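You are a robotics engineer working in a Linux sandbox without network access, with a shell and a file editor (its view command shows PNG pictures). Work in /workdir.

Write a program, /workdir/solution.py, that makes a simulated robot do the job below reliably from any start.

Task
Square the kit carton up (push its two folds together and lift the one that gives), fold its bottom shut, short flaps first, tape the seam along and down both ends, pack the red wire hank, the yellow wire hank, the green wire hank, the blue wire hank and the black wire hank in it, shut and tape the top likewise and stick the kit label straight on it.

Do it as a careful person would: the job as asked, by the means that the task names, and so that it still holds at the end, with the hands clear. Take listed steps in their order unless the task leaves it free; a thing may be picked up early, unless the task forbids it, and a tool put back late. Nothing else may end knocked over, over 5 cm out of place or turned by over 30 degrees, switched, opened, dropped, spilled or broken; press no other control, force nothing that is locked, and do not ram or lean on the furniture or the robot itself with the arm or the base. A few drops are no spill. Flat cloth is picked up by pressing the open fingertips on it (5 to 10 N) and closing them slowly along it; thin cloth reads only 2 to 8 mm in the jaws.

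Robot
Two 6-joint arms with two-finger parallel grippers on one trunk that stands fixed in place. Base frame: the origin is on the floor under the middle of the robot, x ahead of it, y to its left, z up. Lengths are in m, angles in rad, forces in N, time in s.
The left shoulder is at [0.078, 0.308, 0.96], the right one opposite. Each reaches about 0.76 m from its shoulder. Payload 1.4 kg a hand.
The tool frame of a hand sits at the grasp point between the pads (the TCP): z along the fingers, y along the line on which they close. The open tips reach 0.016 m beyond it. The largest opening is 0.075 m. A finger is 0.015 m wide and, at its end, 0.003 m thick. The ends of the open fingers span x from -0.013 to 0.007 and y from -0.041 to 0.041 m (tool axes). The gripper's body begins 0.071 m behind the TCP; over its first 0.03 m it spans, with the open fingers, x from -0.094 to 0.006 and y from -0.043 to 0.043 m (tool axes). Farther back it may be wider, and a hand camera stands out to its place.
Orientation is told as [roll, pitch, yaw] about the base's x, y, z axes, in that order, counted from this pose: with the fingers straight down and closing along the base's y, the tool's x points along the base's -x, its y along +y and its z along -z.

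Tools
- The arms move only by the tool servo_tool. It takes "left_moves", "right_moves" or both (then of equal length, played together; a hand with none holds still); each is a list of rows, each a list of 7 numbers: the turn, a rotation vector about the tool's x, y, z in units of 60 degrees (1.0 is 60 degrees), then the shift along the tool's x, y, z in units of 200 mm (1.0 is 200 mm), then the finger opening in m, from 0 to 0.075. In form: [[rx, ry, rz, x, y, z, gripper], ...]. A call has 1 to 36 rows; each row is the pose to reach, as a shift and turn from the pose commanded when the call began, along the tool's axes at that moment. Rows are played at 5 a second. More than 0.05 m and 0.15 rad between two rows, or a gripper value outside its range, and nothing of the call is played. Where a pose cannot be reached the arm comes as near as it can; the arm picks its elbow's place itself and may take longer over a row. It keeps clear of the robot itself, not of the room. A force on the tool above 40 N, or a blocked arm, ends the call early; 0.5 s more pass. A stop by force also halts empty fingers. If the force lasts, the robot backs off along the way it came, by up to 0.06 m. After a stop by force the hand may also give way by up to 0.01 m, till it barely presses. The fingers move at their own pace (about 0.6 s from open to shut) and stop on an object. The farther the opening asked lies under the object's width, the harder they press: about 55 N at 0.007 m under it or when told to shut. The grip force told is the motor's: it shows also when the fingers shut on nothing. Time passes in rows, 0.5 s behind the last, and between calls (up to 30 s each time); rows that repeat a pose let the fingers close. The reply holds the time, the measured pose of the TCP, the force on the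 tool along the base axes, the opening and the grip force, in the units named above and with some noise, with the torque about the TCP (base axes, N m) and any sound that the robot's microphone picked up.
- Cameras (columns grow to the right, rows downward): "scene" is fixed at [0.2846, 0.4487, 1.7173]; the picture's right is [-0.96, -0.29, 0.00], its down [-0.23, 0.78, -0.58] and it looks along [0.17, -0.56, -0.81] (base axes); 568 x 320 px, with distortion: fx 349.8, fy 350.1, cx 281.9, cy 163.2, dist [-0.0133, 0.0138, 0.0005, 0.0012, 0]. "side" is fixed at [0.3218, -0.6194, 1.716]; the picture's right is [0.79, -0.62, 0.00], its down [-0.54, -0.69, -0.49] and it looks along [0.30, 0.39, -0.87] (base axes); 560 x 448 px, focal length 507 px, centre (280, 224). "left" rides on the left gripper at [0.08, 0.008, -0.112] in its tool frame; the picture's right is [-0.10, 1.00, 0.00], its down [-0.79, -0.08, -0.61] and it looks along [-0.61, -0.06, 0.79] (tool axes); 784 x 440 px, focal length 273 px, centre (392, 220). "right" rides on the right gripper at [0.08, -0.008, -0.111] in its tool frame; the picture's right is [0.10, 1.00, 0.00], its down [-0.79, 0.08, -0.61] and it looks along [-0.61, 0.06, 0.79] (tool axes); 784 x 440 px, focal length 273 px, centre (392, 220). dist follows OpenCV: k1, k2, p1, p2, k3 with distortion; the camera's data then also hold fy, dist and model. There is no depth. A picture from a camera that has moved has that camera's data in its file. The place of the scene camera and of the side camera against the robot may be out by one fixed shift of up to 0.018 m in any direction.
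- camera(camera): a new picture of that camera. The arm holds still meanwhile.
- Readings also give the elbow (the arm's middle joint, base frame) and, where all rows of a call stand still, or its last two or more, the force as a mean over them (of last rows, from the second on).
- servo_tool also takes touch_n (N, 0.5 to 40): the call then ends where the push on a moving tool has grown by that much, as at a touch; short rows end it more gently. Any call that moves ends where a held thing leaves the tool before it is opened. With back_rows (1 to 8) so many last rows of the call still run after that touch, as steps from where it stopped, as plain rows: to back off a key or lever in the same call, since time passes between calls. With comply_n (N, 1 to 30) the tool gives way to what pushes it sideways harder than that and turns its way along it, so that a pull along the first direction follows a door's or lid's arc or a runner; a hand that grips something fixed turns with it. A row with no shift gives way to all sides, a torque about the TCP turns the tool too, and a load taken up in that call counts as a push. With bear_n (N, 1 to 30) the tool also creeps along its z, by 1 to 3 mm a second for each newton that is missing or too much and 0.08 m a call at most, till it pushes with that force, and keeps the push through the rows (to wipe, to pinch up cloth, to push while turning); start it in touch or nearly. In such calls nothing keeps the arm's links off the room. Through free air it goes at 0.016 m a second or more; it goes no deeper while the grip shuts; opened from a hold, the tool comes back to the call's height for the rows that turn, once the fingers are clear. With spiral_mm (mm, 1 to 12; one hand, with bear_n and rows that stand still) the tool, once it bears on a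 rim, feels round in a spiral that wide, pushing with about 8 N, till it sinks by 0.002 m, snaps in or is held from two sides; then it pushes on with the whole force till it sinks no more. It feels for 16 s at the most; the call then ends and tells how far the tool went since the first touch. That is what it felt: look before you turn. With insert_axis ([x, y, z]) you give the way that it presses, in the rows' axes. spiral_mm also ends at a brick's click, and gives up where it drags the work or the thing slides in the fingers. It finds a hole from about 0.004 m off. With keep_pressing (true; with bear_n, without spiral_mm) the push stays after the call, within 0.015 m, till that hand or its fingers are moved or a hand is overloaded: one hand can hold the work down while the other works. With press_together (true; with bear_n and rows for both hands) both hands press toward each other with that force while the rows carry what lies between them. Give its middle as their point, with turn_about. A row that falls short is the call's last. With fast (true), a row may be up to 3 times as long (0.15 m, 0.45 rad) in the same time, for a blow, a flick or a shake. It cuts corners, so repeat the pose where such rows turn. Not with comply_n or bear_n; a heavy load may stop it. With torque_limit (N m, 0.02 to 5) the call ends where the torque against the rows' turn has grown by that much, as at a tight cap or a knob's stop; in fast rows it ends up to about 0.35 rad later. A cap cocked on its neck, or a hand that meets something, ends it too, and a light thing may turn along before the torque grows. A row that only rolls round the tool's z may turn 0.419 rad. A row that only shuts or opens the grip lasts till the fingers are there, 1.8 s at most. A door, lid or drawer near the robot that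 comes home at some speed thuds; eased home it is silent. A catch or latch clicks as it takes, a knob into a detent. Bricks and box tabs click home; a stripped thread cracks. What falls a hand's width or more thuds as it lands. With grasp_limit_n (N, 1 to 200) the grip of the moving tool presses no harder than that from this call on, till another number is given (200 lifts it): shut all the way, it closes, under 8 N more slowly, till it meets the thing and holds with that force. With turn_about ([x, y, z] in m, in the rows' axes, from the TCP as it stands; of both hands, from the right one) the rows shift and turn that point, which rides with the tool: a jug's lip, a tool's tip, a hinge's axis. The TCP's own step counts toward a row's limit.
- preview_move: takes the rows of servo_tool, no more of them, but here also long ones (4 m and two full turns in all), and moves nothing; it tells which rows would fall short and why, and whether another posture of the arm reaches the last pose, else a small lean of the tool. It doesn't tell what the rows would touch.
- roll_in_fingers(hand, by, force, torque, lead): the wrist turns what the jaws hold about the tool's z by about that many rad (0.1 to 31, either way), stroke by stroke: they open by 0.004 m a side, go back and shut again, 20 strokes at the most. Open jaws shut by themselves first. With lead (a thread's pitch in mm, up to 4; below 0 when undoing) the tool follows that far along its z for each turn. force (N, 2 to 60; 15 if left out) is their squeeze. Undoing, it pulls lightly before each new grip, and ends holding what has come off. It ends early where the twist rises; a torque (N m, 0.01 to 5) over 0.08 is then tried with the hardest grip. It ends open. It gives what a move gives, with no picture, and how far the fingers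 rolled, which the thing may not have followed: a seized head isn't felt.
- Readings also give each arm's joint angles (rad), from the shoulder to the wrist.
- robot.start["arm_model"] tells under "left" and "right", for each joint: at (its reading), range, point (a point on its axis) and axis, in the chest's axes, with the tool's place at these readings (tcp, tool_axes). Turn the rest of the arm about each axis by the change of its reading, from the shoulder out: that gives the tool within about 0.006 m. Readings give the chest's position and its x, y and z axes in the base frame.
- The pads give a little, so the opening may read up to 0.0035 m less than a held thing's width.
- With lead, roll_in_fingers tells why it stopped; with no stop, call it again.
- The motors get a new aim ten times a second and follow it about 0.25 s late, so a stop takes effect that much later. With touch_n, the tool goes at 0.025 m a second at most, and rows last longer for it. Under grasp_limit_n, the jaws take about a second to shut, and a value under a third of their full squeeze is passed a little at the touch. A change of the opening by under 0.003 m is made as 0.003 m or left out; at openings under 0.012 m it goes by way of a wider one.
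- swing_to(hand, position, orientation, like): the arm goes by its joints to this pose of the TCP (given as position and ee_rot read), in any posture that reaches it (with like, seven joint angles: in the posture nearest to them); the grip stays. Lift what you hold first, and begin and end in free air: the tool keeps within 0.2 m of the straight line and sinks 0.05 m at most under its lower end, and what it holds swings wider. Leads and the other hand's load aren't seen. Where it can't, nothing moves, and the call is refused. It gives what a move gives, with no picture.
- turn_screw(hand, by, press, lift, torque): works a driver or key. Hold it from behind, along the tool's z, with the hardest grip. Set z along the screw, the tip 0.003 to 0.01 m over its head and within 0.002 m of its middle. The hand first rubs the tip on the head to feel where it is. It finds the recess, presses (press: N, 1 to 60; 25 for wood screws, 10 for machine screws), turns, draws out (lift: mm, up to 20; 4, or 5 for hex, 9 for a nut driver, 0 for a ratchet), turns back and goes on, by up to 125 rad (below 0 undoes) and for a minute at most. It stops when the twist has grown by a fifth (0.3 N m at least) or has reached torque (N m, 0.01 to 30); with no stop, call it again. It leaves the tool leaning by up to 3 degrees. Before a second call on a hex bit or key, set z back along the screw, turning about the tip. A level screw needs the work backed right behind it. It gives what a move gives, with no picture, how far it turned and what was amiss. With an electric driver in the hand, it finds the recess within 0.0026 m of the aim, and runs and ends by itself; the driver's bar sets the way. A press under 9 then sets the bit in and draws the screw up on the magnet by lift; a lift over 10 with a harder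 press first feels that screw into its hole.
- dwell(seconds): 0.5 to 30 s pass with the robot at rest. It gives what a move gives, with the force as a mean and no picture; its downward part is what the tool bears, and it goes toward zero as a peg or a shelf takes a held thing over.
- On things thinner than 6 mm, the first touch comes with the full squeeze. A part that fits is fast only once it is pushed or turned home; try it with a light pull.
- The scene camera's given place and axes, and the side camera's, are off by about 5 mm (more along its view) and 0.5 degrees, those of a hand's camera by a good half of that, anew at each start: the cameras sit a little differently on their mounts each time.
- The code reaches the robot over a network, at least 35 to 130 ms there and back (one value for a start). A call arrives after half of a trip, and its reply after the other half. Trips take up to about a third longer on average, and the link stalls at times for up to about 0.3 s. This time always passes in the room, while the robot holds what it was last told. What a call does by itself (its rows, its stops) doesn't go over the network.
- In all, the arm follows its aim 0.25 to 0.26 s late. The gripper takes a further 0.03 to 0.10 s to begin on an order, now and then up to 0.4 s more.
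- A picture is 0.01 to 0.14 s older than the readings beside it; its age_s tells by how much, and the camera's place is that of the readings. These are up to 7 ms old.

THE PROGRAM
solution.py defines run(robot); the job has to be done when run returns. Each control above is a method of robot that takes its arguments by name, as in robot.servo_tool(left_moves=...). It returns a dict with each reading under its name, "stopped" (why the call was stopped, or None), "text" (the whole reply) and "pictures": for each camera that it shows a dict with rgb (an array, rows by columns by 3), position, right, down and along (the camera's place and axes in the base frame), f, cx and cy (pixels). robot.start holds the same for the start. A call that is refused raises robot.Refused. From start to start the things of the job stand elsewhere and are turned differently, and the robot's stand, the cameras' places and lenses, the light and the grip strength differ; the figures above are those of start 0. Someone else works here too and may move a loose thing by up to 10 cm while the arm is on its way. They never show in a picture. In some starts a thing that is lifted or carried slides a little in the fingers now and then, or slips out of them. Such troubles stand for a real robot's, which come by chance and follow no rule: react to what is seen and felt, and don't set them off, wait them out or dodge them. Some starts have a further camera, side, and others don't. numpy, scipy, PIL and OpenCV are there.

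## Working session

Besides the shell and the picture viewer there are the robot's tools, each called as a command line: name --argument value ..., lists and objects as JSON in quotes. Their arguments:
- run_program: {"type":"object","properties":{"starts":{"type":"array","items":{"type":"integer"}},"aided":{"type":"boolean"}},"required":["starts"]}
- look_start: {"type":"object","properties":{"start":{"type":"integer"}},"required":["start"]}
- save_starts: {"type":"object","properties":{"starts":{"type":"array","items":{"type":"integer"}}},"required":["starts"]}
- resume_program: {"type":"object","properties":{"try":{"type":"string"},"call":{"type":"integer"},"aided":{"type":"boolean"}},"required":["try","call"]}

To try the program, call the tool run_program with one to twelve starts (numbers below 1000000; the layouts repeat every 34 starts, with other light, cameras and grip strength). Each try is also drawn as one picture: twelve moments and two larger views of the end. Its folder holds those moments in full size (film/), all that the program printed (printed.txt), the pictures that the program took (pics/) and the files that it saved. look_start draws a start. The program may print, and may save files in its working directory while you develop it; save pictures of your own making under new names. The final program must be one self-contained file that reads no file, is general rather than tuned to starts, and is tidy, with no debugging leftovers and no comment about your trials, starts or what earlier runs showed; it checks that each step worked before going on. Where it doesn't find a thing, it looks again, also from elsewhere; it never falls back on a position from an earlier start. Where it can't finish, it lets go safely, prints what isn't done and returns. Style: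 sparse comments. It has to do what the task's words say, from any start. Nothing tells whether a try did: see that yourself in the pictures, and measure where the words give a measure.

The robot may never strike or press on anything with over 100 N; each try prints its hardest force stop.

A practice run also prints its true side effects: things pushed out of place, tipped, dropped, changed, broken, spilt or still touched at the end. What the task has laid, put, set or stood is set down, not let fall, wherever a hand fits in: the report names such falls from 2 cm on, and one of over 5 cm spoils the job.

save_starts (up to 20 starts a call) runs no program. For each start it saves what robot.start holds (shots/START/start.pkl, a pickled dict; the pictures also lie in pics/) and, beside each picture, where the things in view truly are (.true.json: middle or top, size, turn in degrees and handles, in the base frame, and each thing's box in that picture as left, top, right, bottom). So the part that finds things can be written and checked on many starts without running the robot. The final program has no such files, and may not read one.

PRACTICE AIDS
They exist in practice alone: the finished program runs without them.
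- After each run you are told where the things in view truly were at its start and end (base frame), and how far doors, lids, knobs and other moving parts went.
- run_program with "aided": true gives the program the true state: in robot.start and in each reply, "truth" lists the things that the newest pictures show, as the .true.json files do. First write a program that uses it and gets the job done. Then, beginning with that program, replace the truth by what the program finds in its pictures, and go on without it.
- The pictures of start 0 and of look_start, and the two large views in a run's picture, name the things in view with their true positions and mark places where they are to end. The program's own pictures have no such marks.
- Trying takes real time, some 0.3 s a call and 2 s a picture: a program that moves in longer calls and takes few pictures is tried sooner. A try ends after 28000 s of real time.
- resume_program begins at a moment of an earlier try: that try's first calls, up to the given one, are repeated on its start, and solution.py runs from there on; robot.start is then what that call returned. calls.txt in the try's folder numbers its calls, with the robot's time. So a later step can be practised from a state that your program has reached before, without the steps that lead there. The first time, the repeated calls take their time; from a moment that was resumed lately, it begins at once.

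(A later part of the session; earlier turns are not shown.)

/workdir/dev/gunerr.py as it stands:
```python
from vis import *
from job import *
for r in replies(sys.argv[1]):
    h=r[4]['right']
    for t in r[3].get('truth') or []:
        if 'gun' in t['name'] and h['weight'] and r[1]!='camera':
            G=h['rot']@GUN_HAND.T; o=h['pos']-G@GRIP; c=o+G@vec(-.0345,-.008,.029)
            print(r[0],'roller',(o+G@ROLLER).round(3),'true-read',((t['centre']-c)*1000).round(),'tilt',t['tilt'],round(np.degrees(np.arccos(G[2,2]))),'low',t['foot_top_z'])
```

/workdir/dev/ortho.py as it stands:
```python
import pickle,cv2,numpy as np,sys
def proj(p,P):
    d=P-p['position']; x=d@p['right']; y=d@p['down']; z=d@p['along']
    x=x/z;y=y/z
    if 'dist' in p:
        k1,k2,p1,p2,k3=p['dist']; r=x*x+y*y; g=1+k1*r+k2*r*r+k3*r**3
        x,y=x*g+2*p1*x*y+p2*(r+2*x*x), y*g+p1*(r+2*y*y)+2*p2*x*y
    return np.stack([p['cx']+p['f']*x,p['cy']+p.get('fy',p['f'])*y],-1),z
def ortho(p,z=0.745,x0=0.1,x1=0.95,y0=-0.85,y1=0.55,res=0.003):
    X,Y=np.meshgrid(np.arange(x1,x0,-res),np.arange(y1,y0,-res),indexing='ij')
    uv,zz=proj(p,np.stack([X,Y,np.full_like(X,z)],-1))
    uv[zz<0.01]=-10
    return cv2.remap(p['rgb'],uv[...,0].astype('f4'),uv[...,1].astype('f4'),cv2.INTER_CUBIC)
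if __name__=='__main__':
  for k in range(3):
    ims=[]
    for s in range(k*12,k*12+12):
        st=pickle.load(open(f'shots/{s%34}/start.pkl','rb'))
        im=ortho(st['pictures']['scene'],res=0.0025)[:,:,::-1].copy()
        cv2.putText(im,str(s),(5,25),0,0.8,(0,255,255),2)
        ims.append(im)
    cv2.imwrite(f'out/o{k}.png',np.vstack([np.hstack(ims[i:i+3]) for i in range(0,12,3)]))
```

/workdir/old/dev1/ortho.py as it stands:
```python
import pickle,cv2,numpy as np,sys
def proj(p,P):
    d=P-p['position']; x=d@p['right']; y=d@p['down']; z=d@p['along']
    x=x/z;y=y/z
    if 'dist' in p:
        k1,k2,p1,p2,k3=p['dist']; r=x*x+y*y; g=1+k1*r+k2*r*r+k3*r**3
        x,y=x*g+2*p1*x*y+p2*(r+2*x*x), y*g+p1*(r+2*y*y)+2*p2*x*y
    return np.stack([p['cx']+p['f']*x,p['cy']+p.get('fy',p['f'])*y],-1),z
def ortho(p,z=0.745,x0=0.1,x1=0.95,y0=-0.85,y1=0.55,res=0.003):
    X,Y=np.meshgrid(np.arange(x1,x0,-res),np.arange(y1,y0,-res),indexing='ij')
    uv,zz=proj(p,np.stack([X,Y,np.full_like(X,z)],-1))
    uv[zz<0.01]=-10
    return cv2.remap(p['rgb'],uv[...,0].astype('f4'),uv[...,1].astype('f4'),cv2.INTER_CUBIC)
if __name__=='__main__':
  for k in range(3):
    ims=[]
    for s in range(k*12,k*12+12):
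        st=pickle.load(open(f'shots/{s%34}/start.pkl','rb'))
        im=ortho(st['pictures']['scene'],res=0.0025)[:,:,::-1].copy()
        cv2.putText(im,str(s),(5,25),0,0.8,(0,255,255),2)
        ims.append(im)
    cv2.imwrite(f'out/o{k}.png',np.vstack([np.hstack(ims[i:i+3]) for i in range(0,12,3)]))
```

View /workdir/runs/086_start17/film.png

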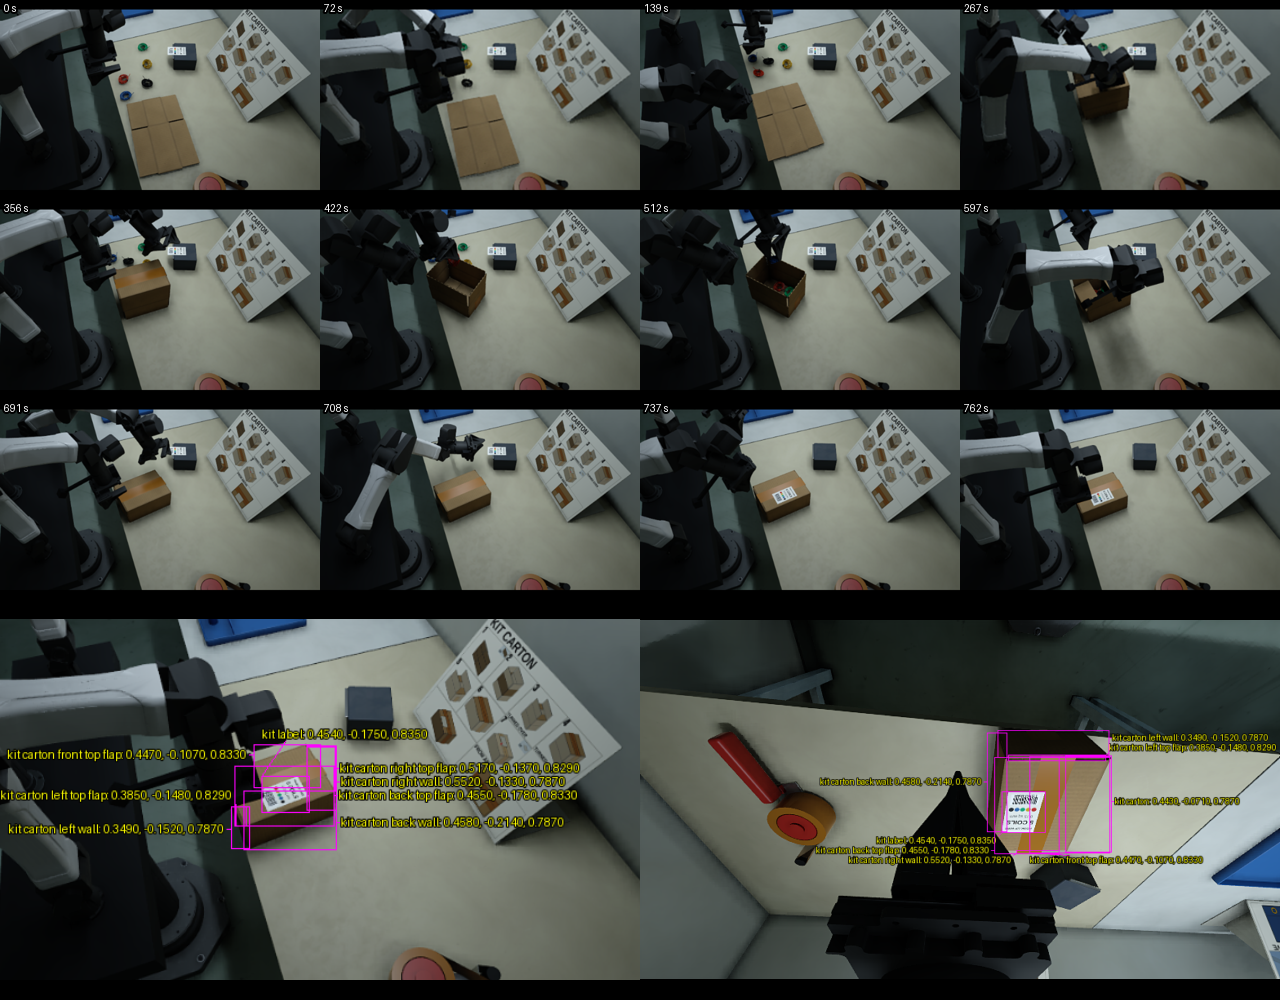

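```bash
cd /workdir; grep -B12 "^cover" runs/086_start17/log.txt runs/086_start20/log.txt | grep "cam" | cut -d- -f2 | cut -c1-16 | tr '\n' ' '; sed -n '/== seal/,/^cover/p' runs/086_start17/log.txt | grep -v "cam [a-z]*$" | tail -42 | head -32 | cut -c1-170; python dev/crop.py 086_start17 0.46 -0.135 0.85 0.17 4 250-253 474-477; cp out/a.png out/b.png;  python dev/crop.py 086_start20 0.46 -0.135 0.85 0.17 4 206-208; python -c "
import cv2,numpy as np
a=cv2.imread('out/b.png');b=cv2.imread('out/a.png');cv2.imwrite('out/a.png',np.vstack([a,b]))"
```

```text
#251 cam left #252 cam right #253 cam scene #254 cam side #255 cam left #256 cam right #257 cam scene #258 cam side #474 cam left #475 cam right #476 cam scene #477 cam side #478 cam left #479 cam right #480 cam scene #481 cam side #204 cam left #205 cam right #206 cam scene #207 cam side #208 cam left #209 cam right #210 cam scene #211 cam side #442 t623.0 take_gun:502  R[0.487 -0.642 0.761] F[1. -2. 3.] o0.0746 e[-1 2 -5][1 0 0]
#443 t624.7 take_gun:503  R[0.487 -0.643 0.761] F[-2. 1. 4.] o0.0218 e[-1 1 -5][0 0 0]
#445 t627.5 take_gun:507  R[0.49 -0.642 0.959] F[-13. 15. -11.] o0.0218 e[2 2 -7][1 0 0]
butt [135.    423.    151.165] [137.   421.   149.73]
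#447 t632.1 tape:549  R[0.531 -0.126 1.066] F[15. -2. 0.] o0.0218 e[-2 3 4][1 0 0]
butt [130.    421.    145.293]
#449 t634.2 tape:551  R[0.571 -0.125 0.985] F[-19. 0. -8.] o0.0218 e[0 -1 -4][0 1 0]
#450 t635.1 tape:552  R[0.571 -0.125 0.987] F[-18. 0. -8.] o0.0218 e[0 -1 -3][0 0 0]
#451 t636.1 brace:548  L[0.417 -0.146 0.84 ] F[-5. 4. 14.] o0.0 e[10 5 -7][1 0 2]
#452 t638.3 roll:543  R[0.552 -0.126 0.994] F[21. -0. -1.] o0.0218 e[-1 0 4][0 -1 0]
roller 0.113 0.0 -0.056
#453 t642.0 roll:543  R[0.502 -0.13 1.062] F[15. -2. -0.] o0.0218 e[-2 3 6][2 -1 1] {'heard': 'rip'}
roller 0.092 0.009 0.018
#454 t644.0 roll:543  R[0.46 -0.141 1.041] F[11. -0. 5.] o0.0218 e[-9 2 -2][0 3 0] {'heard': 'rip'}  | FTF=90
roller 0.042 0.002 -0.005
#455 t646.0 roll:543  R[0.42 -0.147 1.038] F[7. 1. 5.] o0.0218 e[-9 3 -2][0 3 0] {'heard': 'rip'}
roller 0.012 0.001 -0.005
#456 t649.5 tape:562  L[0.385 -0.085 0.84 ] F[-1. 1. 16.] o0.0 e[-6 3 -8][0 1 -1]
#457 t652.5 roll:543  R[0.342 -0.159 1.026] F[7. 0. 5.] o0.0218 e[-7 2 -1][1 2 0] {'heard': 'rip, rip'}
roller -0.038 0.001 -0.005
#458 t655.3 roll:543  R[0.27 -0.169 1.011] F[6. 1. 4.] o0.0218 e[-5 2 -2][1 2 0] {'heard': 'rip'}
roller -0.085 -0.0 -0.006
#459 t657.9 roll:543  R[0.207 -0.178 1.005] F[4. 0. -2.] o0.0218 e[-6 2 -1][1 3 0] {'heard': 'rip'}
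roller -0.14 0.001 -0.005
#460 t658.8 brace:548  L[0.382 -0.088 0.84 ] F[-1. 1. 16.] o0.0 e[-10 1 -7][0 1 -2]
#461 t662.4 roll:543  R[0.23 -0.181 0.924] F[-5. -4. 2.] o0.0218 e[3 -2 -2][-1 0 -1]
roller -0.111 -0.014 -0.081
#462 t664.6 roll:543  R[0.259 -0.166 0.953] F[-14. 1. -5.] o0.0218 e[-2 1 3][2 0 1] {'heard': 'snap, rip, snap'}
roller -0.113 0.007 -0.074
#463 t667.0 tape:573  R[0.266 -0.171 1.07 ] F[-5. 1. -9.] o0.0218 e[1 -1 1][0 -1 0]
#464 t669.7 tape:574  L[0.377 0.036 0.974] F[-1. -1. -4.] o0.0 e[3 0 3][0 -1 0]
heard 2 butt [135.    420.    150.675]
```

View /workdir/out/a.png

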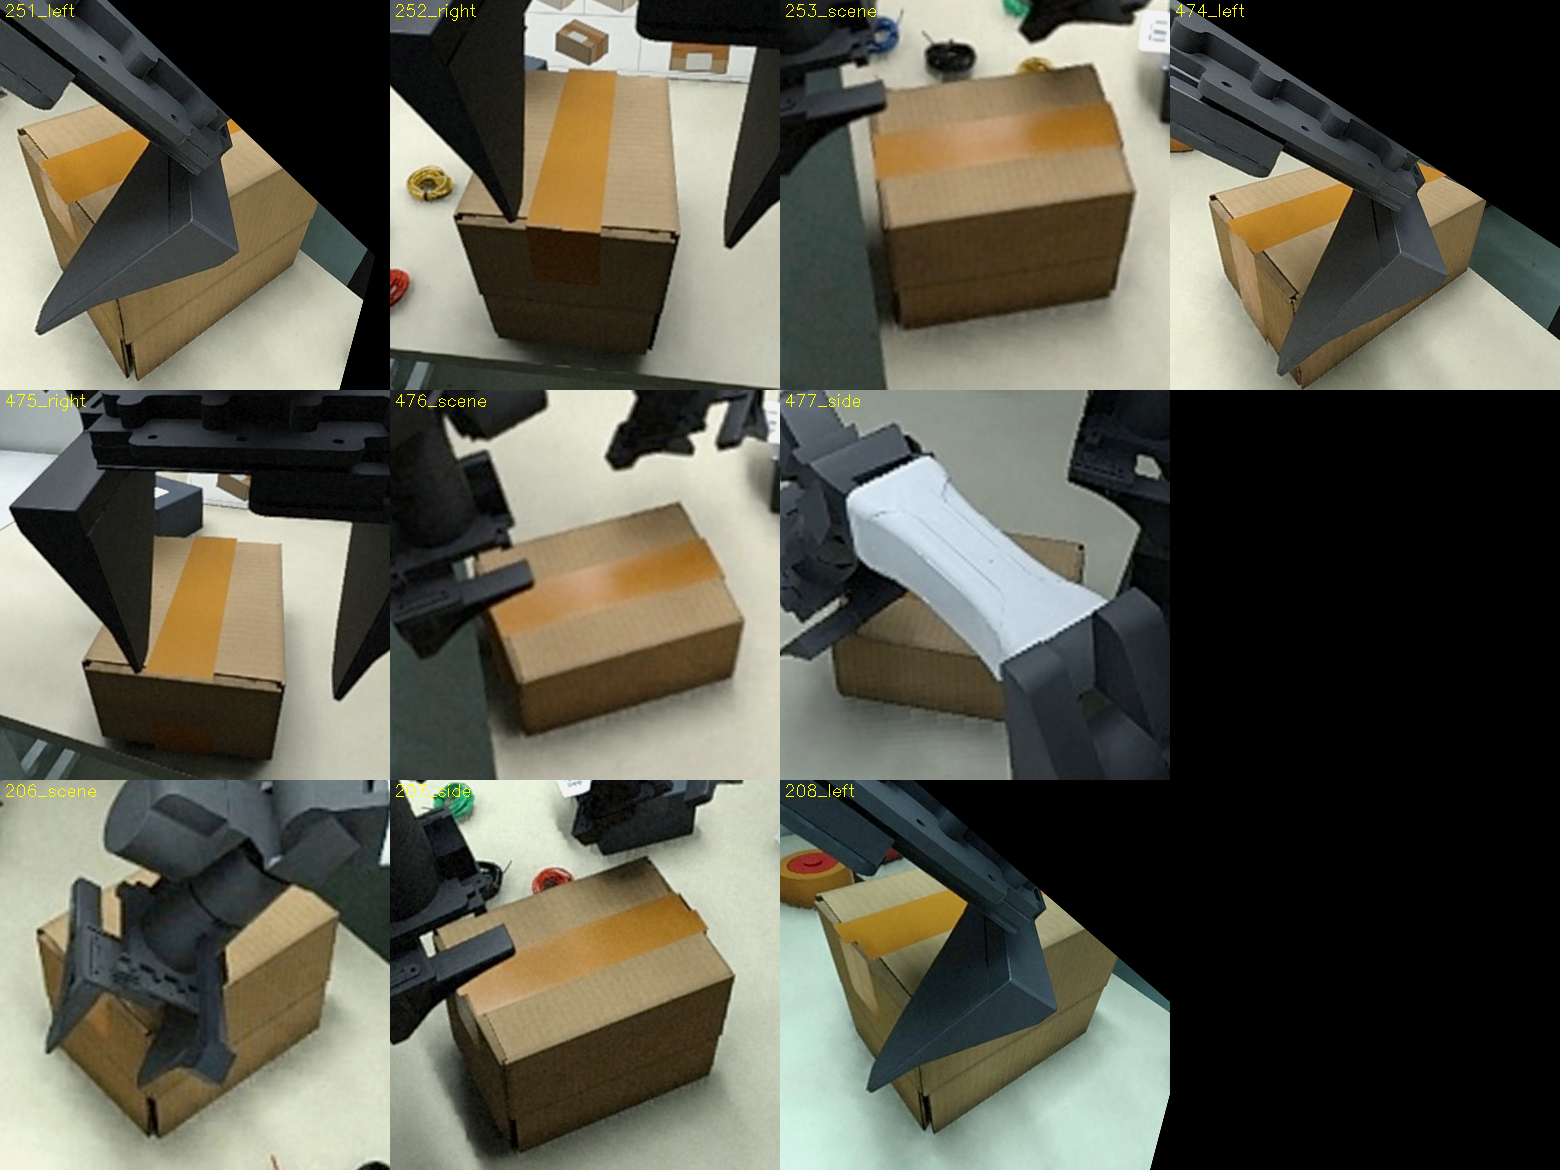

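```bash
cd /workdir; for r in 086_start17 086_start20 086_start12 076_start3; do echo $r; grep -A1 "roll:\|brace:" runs/$r/log.txt | grep -v "^--\|tape:\|brace" | sed 's/ o0.02[0-9]*//; s/roll:[0-9]* R//; s/ t[0-9.]* / /' | paste - - | head -10 | cut -c1-170 | sed -n '2,3p;6,10p'; done; grep "^Carton\|C\[" runs/086_start17/log.txt | tail -22 | head -9 | cut -c1-20,90-220;  grep -A3 "#43[0-1]" runs/086_start17/log.txt | grep Carton
```

```text
086_start17
#229 roll:543  R[0.505 -0.137 1.128] F[15. -3. 3.] e[1 -1 4][0 -1 0] {'heard': 'rip'}	roller 0.093 -0.001 0.016
#230 roll:543  R[0.46 -0.135 1.11 ] F[9. -3. 7.] e[-7 -1 -1][0 3 -1] {'heard': 'rip'}  | FBF=90	roller 0.045 -0.002 -0.003
#234 roll:543  R[0.267 -0.125 1.081] F[3. -4. 6.] e[-5 2 0][1 1 1] {'heard': 'rip'}	roller -0.084 0.003 -0.003
#235 roll:543  R[0.202 -0.124 1.071] F[3. -4. -1.] e[-7 2 -3][1 3 1] {'heard': 'rip'}	roller -0.143 0.003 -0.008
#237 roll:543  R[0.224 -0.129 0.992] F[-2. 0. 1.] e[0 -1 -2][-1 0 0] {'heard': 'rip'}	roller -0.112 -0.008 -0.08
#238 roll:543  R[0.257 -0.122 1.023] F[-11. 4. -8.] e[-2 3 5][1 -1 1] {'heard': 'snap'}  | C[0.47, -0.06, 0.856] yaw-180.0 tilt90	roller -0.111 0.009 -0.071
#452 roll:543  R[0.552 -0.126 0.994] F[21. -0. -1.] e[-1 0 4][0 -1 0]	roller 0.113 0.0 -0.056
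086_start20
#184 roll:543  R[0.491 -0.141 1.126] F[14. -3. 3.] e[0 1 1][0 -1 0] {'heard': 'rip'}	roller 0.093 -0.0 0.014
#185 roll:543  R[0.449 -0.141 1.107] F[10. -4. 6.] e[-5 0 -3][0 3 -1] {'heard': 'rip'}  | FBF=90	roller 0.044 -0.003 -0.006
#189 roll:543  R[0.254 -0.135 1.078] F[4. -4. 6.] e[-5 2 -3][1 2 1] {'heard': 'rip'}	roller -0.086 0.003 -0.007
#190 roll:543  R[0.189 -0.134 1.071] F[3. -3. -1.] e[-7 2 -3][1 3 1] {'heard': 'rip'}	roller -0.143 0.003 -0.008
#192 roll:543  R[0.211 -0.14 0.991] F[-2. -1. 3.] e[0 -1 -3][-1 0 -1] {'heard': 'rip'}	roller -0.112 -0.01 -0.081
#193 roll:543  R[0.243 -0.132 1.02 ] F[-10. 5. -10.] e[-4 3 2][1 0 1] {'heard': 'snap'}	roller -0.115 0.007 -0.076
086_start12
#170 roll:543  R[0.488 -0.111 1.128] F[14. -3. 3.] e[1 0 3][0 -1 0] {'heard': 'rip'}	roller 0.094 -0.0 0.016
#171 roll:543  R[0.443 -0.111 1.107] F[10. -3. 7.] e[-7 -1 -3][0 3 -1] {'heard': 'rip'}  | FBF=90	roller 0.042 -0.003 -0.006
#175 roll:543  R[0.25 -0.113 1.08 ] F[5. -4. 8.] e[-6 1 -1][1 2 1] {'heard': 'rip, rip'}	roller -0.087 0.003 -0.006
#176 roll:543  R[0.184 -0.114 1.07 ] F[4. -3. -0.] e[-8 1 -4][1 3 1]	roller -0.145 0.001 -0.009
#178 roll:543  R[0.21 -0.117 0.994] F[-1. 4. 2.] e[3 -2 0][-1 -1 -1] {'heard': 'rip'}	roller -0.108 -0.01 -0.077
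#179 roll:543  R[0.241 -0.109 1.02 ] F[-11. 3. -10.] e[-1 1 2][0 -1 0] {'heard': 'snap'}	roller -0.11 0.004 -0.074
076_start3
#410 roll:425  R[0.474 -0.134 1.06 ] F[13. -1. -1.] e[0 2 4][1 0 0] {'heard': 'rip'}	roller 0.092 0.006 0.017
#411 roll:425  R[0.431 -0.143 1.047] F[8. -2. 6.] e[-7 2 5][1 1 0] {'heard': 'rip'}  | KTF=90	roller 0.05 0.004 0.004
#415 roll:425  R[0.244 -0.179 1.016] F[5. -0. 5.] e[-3 2 4][1 1 0] {'heard': 'rip, rip'}	roller -0.079 -0.001 0.002
#416 roll:425  R[0.18 -0.189 1.008] F[2. 2. -1.] e[-5 3 2][1 3 0] {'heard': 'rip'}	roller -0.138 0.001 -0.001
#418 roll:425  R[0.201 -0.191 0.931] F[-4. -1. 2.] e[1 -1 5][-1 0 0] {'right hand out of reach, approached as far as the arm can': "row 14 (row 14: the arm would meet the
roller -0.119 -0.018 -0.085	#420 roll:425  R[0.228 -0.172 0.957] F[-13. 1. -3.] e[-4 3 7][2 0 1]  | C[0.46, -0.202, 0.788] yaw-164.0 tilt90
roller -0.114 0.012 -0.07	
Carton upright [ 0.4
Carton upright [ 0.4
Carton upright [ 0.4
#393 t566.1 fold_pai.504 -0.179 0.879] F[20. -5. 3.] o0.0 e[4 -9 -8][-2 0 0]  | LTF=46 RTF=22 C[0.506, -0.049, 0.787] yaw-51.0 tilt90
Carton upright [ 0.4
#405 t585.3 carry_bo | C[0.508, -0.05, 0.787] yaw-51.0 tilt90
#406 t588.1 carry_bo0]  | KTF=-2 C[0.458, -0.069, 0.788] yaw7.0 tilt87
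#407 t589.1 carry_bo| C[0.455, -0.068, 0.788] yaw8.0 tilt87
#408 t590.0 carry_bo| C[0.455, -0.066, 0.788] yaw8.0 tilt89
Carton upright [ 0.466 -0.14 ] [ 8. 89. 90. 87. 90. 91.] 86 [0.08 0.04]
```

```bash
cd /workdir; python dev/gunerr.py 086_start17 2>&1 | tail -1; cd dev; python gunerr.py 086_start17 | cut -c1-120 | sed -n '3,18p;28,44p'
```

```text
469 roller [ 0.693 -0.628  0.767] true-read [-4.  1.  3.] tilt 1 0 low [0.739, 0.8]
224 roller [ 0.593 -0.136  0.851] true-read [-2.  2.  3.] tilt 90 91 low [0.838, 1.167]
225 roller [ 0.595 -0.139  0.862] true-read [-3.  2.  2.] tilt 90 90 low [0.848, 1.178]
226 roller [ 0.597 -0.141  0.853] true-read [-4.  2.  3.] tilt 90 90 low [0.84, 1.17]
227 roller [ 0.598 -0.141  0.853] true-read [-3.  2.  3.] tilt 90 90 low [0.839, 1.17]
228 roller [ 0.576 -0.138  0.861] true-read [ 1. -3.  2.] tilt 90 90 low [0.846, 1.177]
229 roller [ 0.559 -0.14   0.932] true-read [-2. -2. -0.] tilt 90 90 low [0.916, 1.246]
230 roller [ 0.51  -0.139  0.913] true-read [-1. -2.  3.] tilt 90 90 low [0.899, 1.23]
231 roller [ 0.482 -0.135  0.913] true-read [-2. -1.  2.] tilt 90 91 low [0.899, 1.229]
232 roller [ 0.481 -0.134  0.913] true-read [-2. -1.  2.] tilt 90 90 low [0.899, 1.229]
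233 roller [ 0.43  -0.131  0.913] true-read [-2. -1.  1.] tilt 91 91 low [0.898, 1.22]
234 roller [ 0.382 -0.129  0.913] true-read [-2. -1.  1.] tilt 91 91 low [0.898, 1.204]
235 roller [ 0.323 -0.127  0.908] true-read [-3. -2. -2.] tilt 91 91 low [0.89, 1.192]
236 roller [ 0.323 -0.127  0.908] true-read [-3. -2. -2.] tilt 91 91 low [0.89, 1.192]
237 roller [ 0.354 -0.139  0.836] true-read [-5.  1. -2.] tilt 89 89 low [0.817, 1.113]
238 roller [ 0.356 -0.122  0.845] true-read [-5.  1. -2.] tilt 91 91 low [0.825, 1.144]
239 roller [ 0.334 -0.132  0.948] true-read [-4.  0. -2.] tilt 90 90 low [0.93, 1.258]
450 roller [ 0.594 -0.123  0.785] true-read [-2. -2.  4.] tilt 90 90 low [0.773, 1.103]
451 roller [ 0.595 -0.123  0.786] true-read [-2. -2.  4.] tilt 90 90 low [0.775, 1.104]
452 roller [ 0.578 -0.125  0.792] true-read [ 0. -2.  3.] tilt 90 90 low [0.779, 1.11]
453 roller [ 0.556 -0.119  0.866] true-read [-3.  1.  2.] tilt 91 91 low [0.851, 1.183]
454 roller [ 0.508 -0.133  0.843] true-read [-4.  1.  3.] tilt 91 91 low [0.83, 1.162]
455 roller [ 0.478 -0.138  0.843] true-read [-3.  1.  3.] tilt 91 91 low [0.83, 1.161]
456 roller [ 0.478 -0.138  0.843] true-read [-3.  1.  3.] tilt 91 91 low [0.83, 1.161]
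457 roller [ 0.429 -0.145  0.843] true-read [-4.  1.  2.] tilt 91 91 low [0.829, 1.152]
458 roller [ 0.383 -0.152  0.842] true-read [-2. -0.  2.] tilt 91 91 low [0.829, 1.136]
459 roller [ 0.328 -0.159  0.843] true-read [-4. -1. -1.] tilt 92 92 low [0.825, 1.128]
460 roller [ 0.328 -0.159  0.843] true-read [-4. -1. -1.] tilt 92 91 low [0.825, 1.127]
461 roller [ 0.359 -0.169  0.767] true-read [-4. -1. -2.] tilt 89 89 low [0.748, 1.046]
462 roller [ 0.354 -0.149  0.774] true-read [-5. -2. -1.] tilt 92 91 low [0.755, 1.076]
463 roller [ 0.337 -0.162  0.88 ] true-read [-3. -2.  0.] tilt 90 90 low [0.863, 1.192]
464 roller [ 0.336 -0.162  0.88 ] true-read [-3. -2.  1.] tilt 90 90 low [0.863, 1.192]
466 roller [ 0.69  -0.623  0.874] true-read [-5.  1.  1.] tilt 1 1 low [0.844, 0.909]
467 roller [ 0.689 -0.623  0.78 ] true-read [-4.  0.  3.] tilt 1 0 low [0.752, 0.815]
```

```bash
cd /workdir; python dev/crop.py 086_start17 0.355 -0.15 0.8 0.075 3 475 479 482-486 ; cp out/a.png out/b.png; python dev/crop.py 086_start20 0.365 -0.135 0.86 0.075 3 205 209 211;  python -c "
import cv2,numpy as np
a=cv2.imread('out/b.png');b=cv2.imread('out/a.png');c=np.vstack([a[:500],b]);cv2.imwrite('out/a.png',np.clip((c/255.)**.6*255,0,255).astype('u1'))"; grep -n "Carton\|#47[3-9]\|#48[0-1]" runs/086_start17/log.txt | sed -n '/#473/,/#481/p' | cut -c1-250
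```

```text
582:#473 t690.3 fly:76  L[0.601 -0.02 0.881] F[-16. 11. -2.] o0.075 e[0 1 -5][0 0 0] R[0.303 -0.205 0.935] F[8. 2. 2.] o0.0748 e[-2 -2 -1][0 1 0]
583:#474 cam left
584:#475 cam right
585:#476 cam scene
586:#477 cam side
587:#478 cam left
588:#479 cam right
589:#480 cam scene
590:#481 cam side
```

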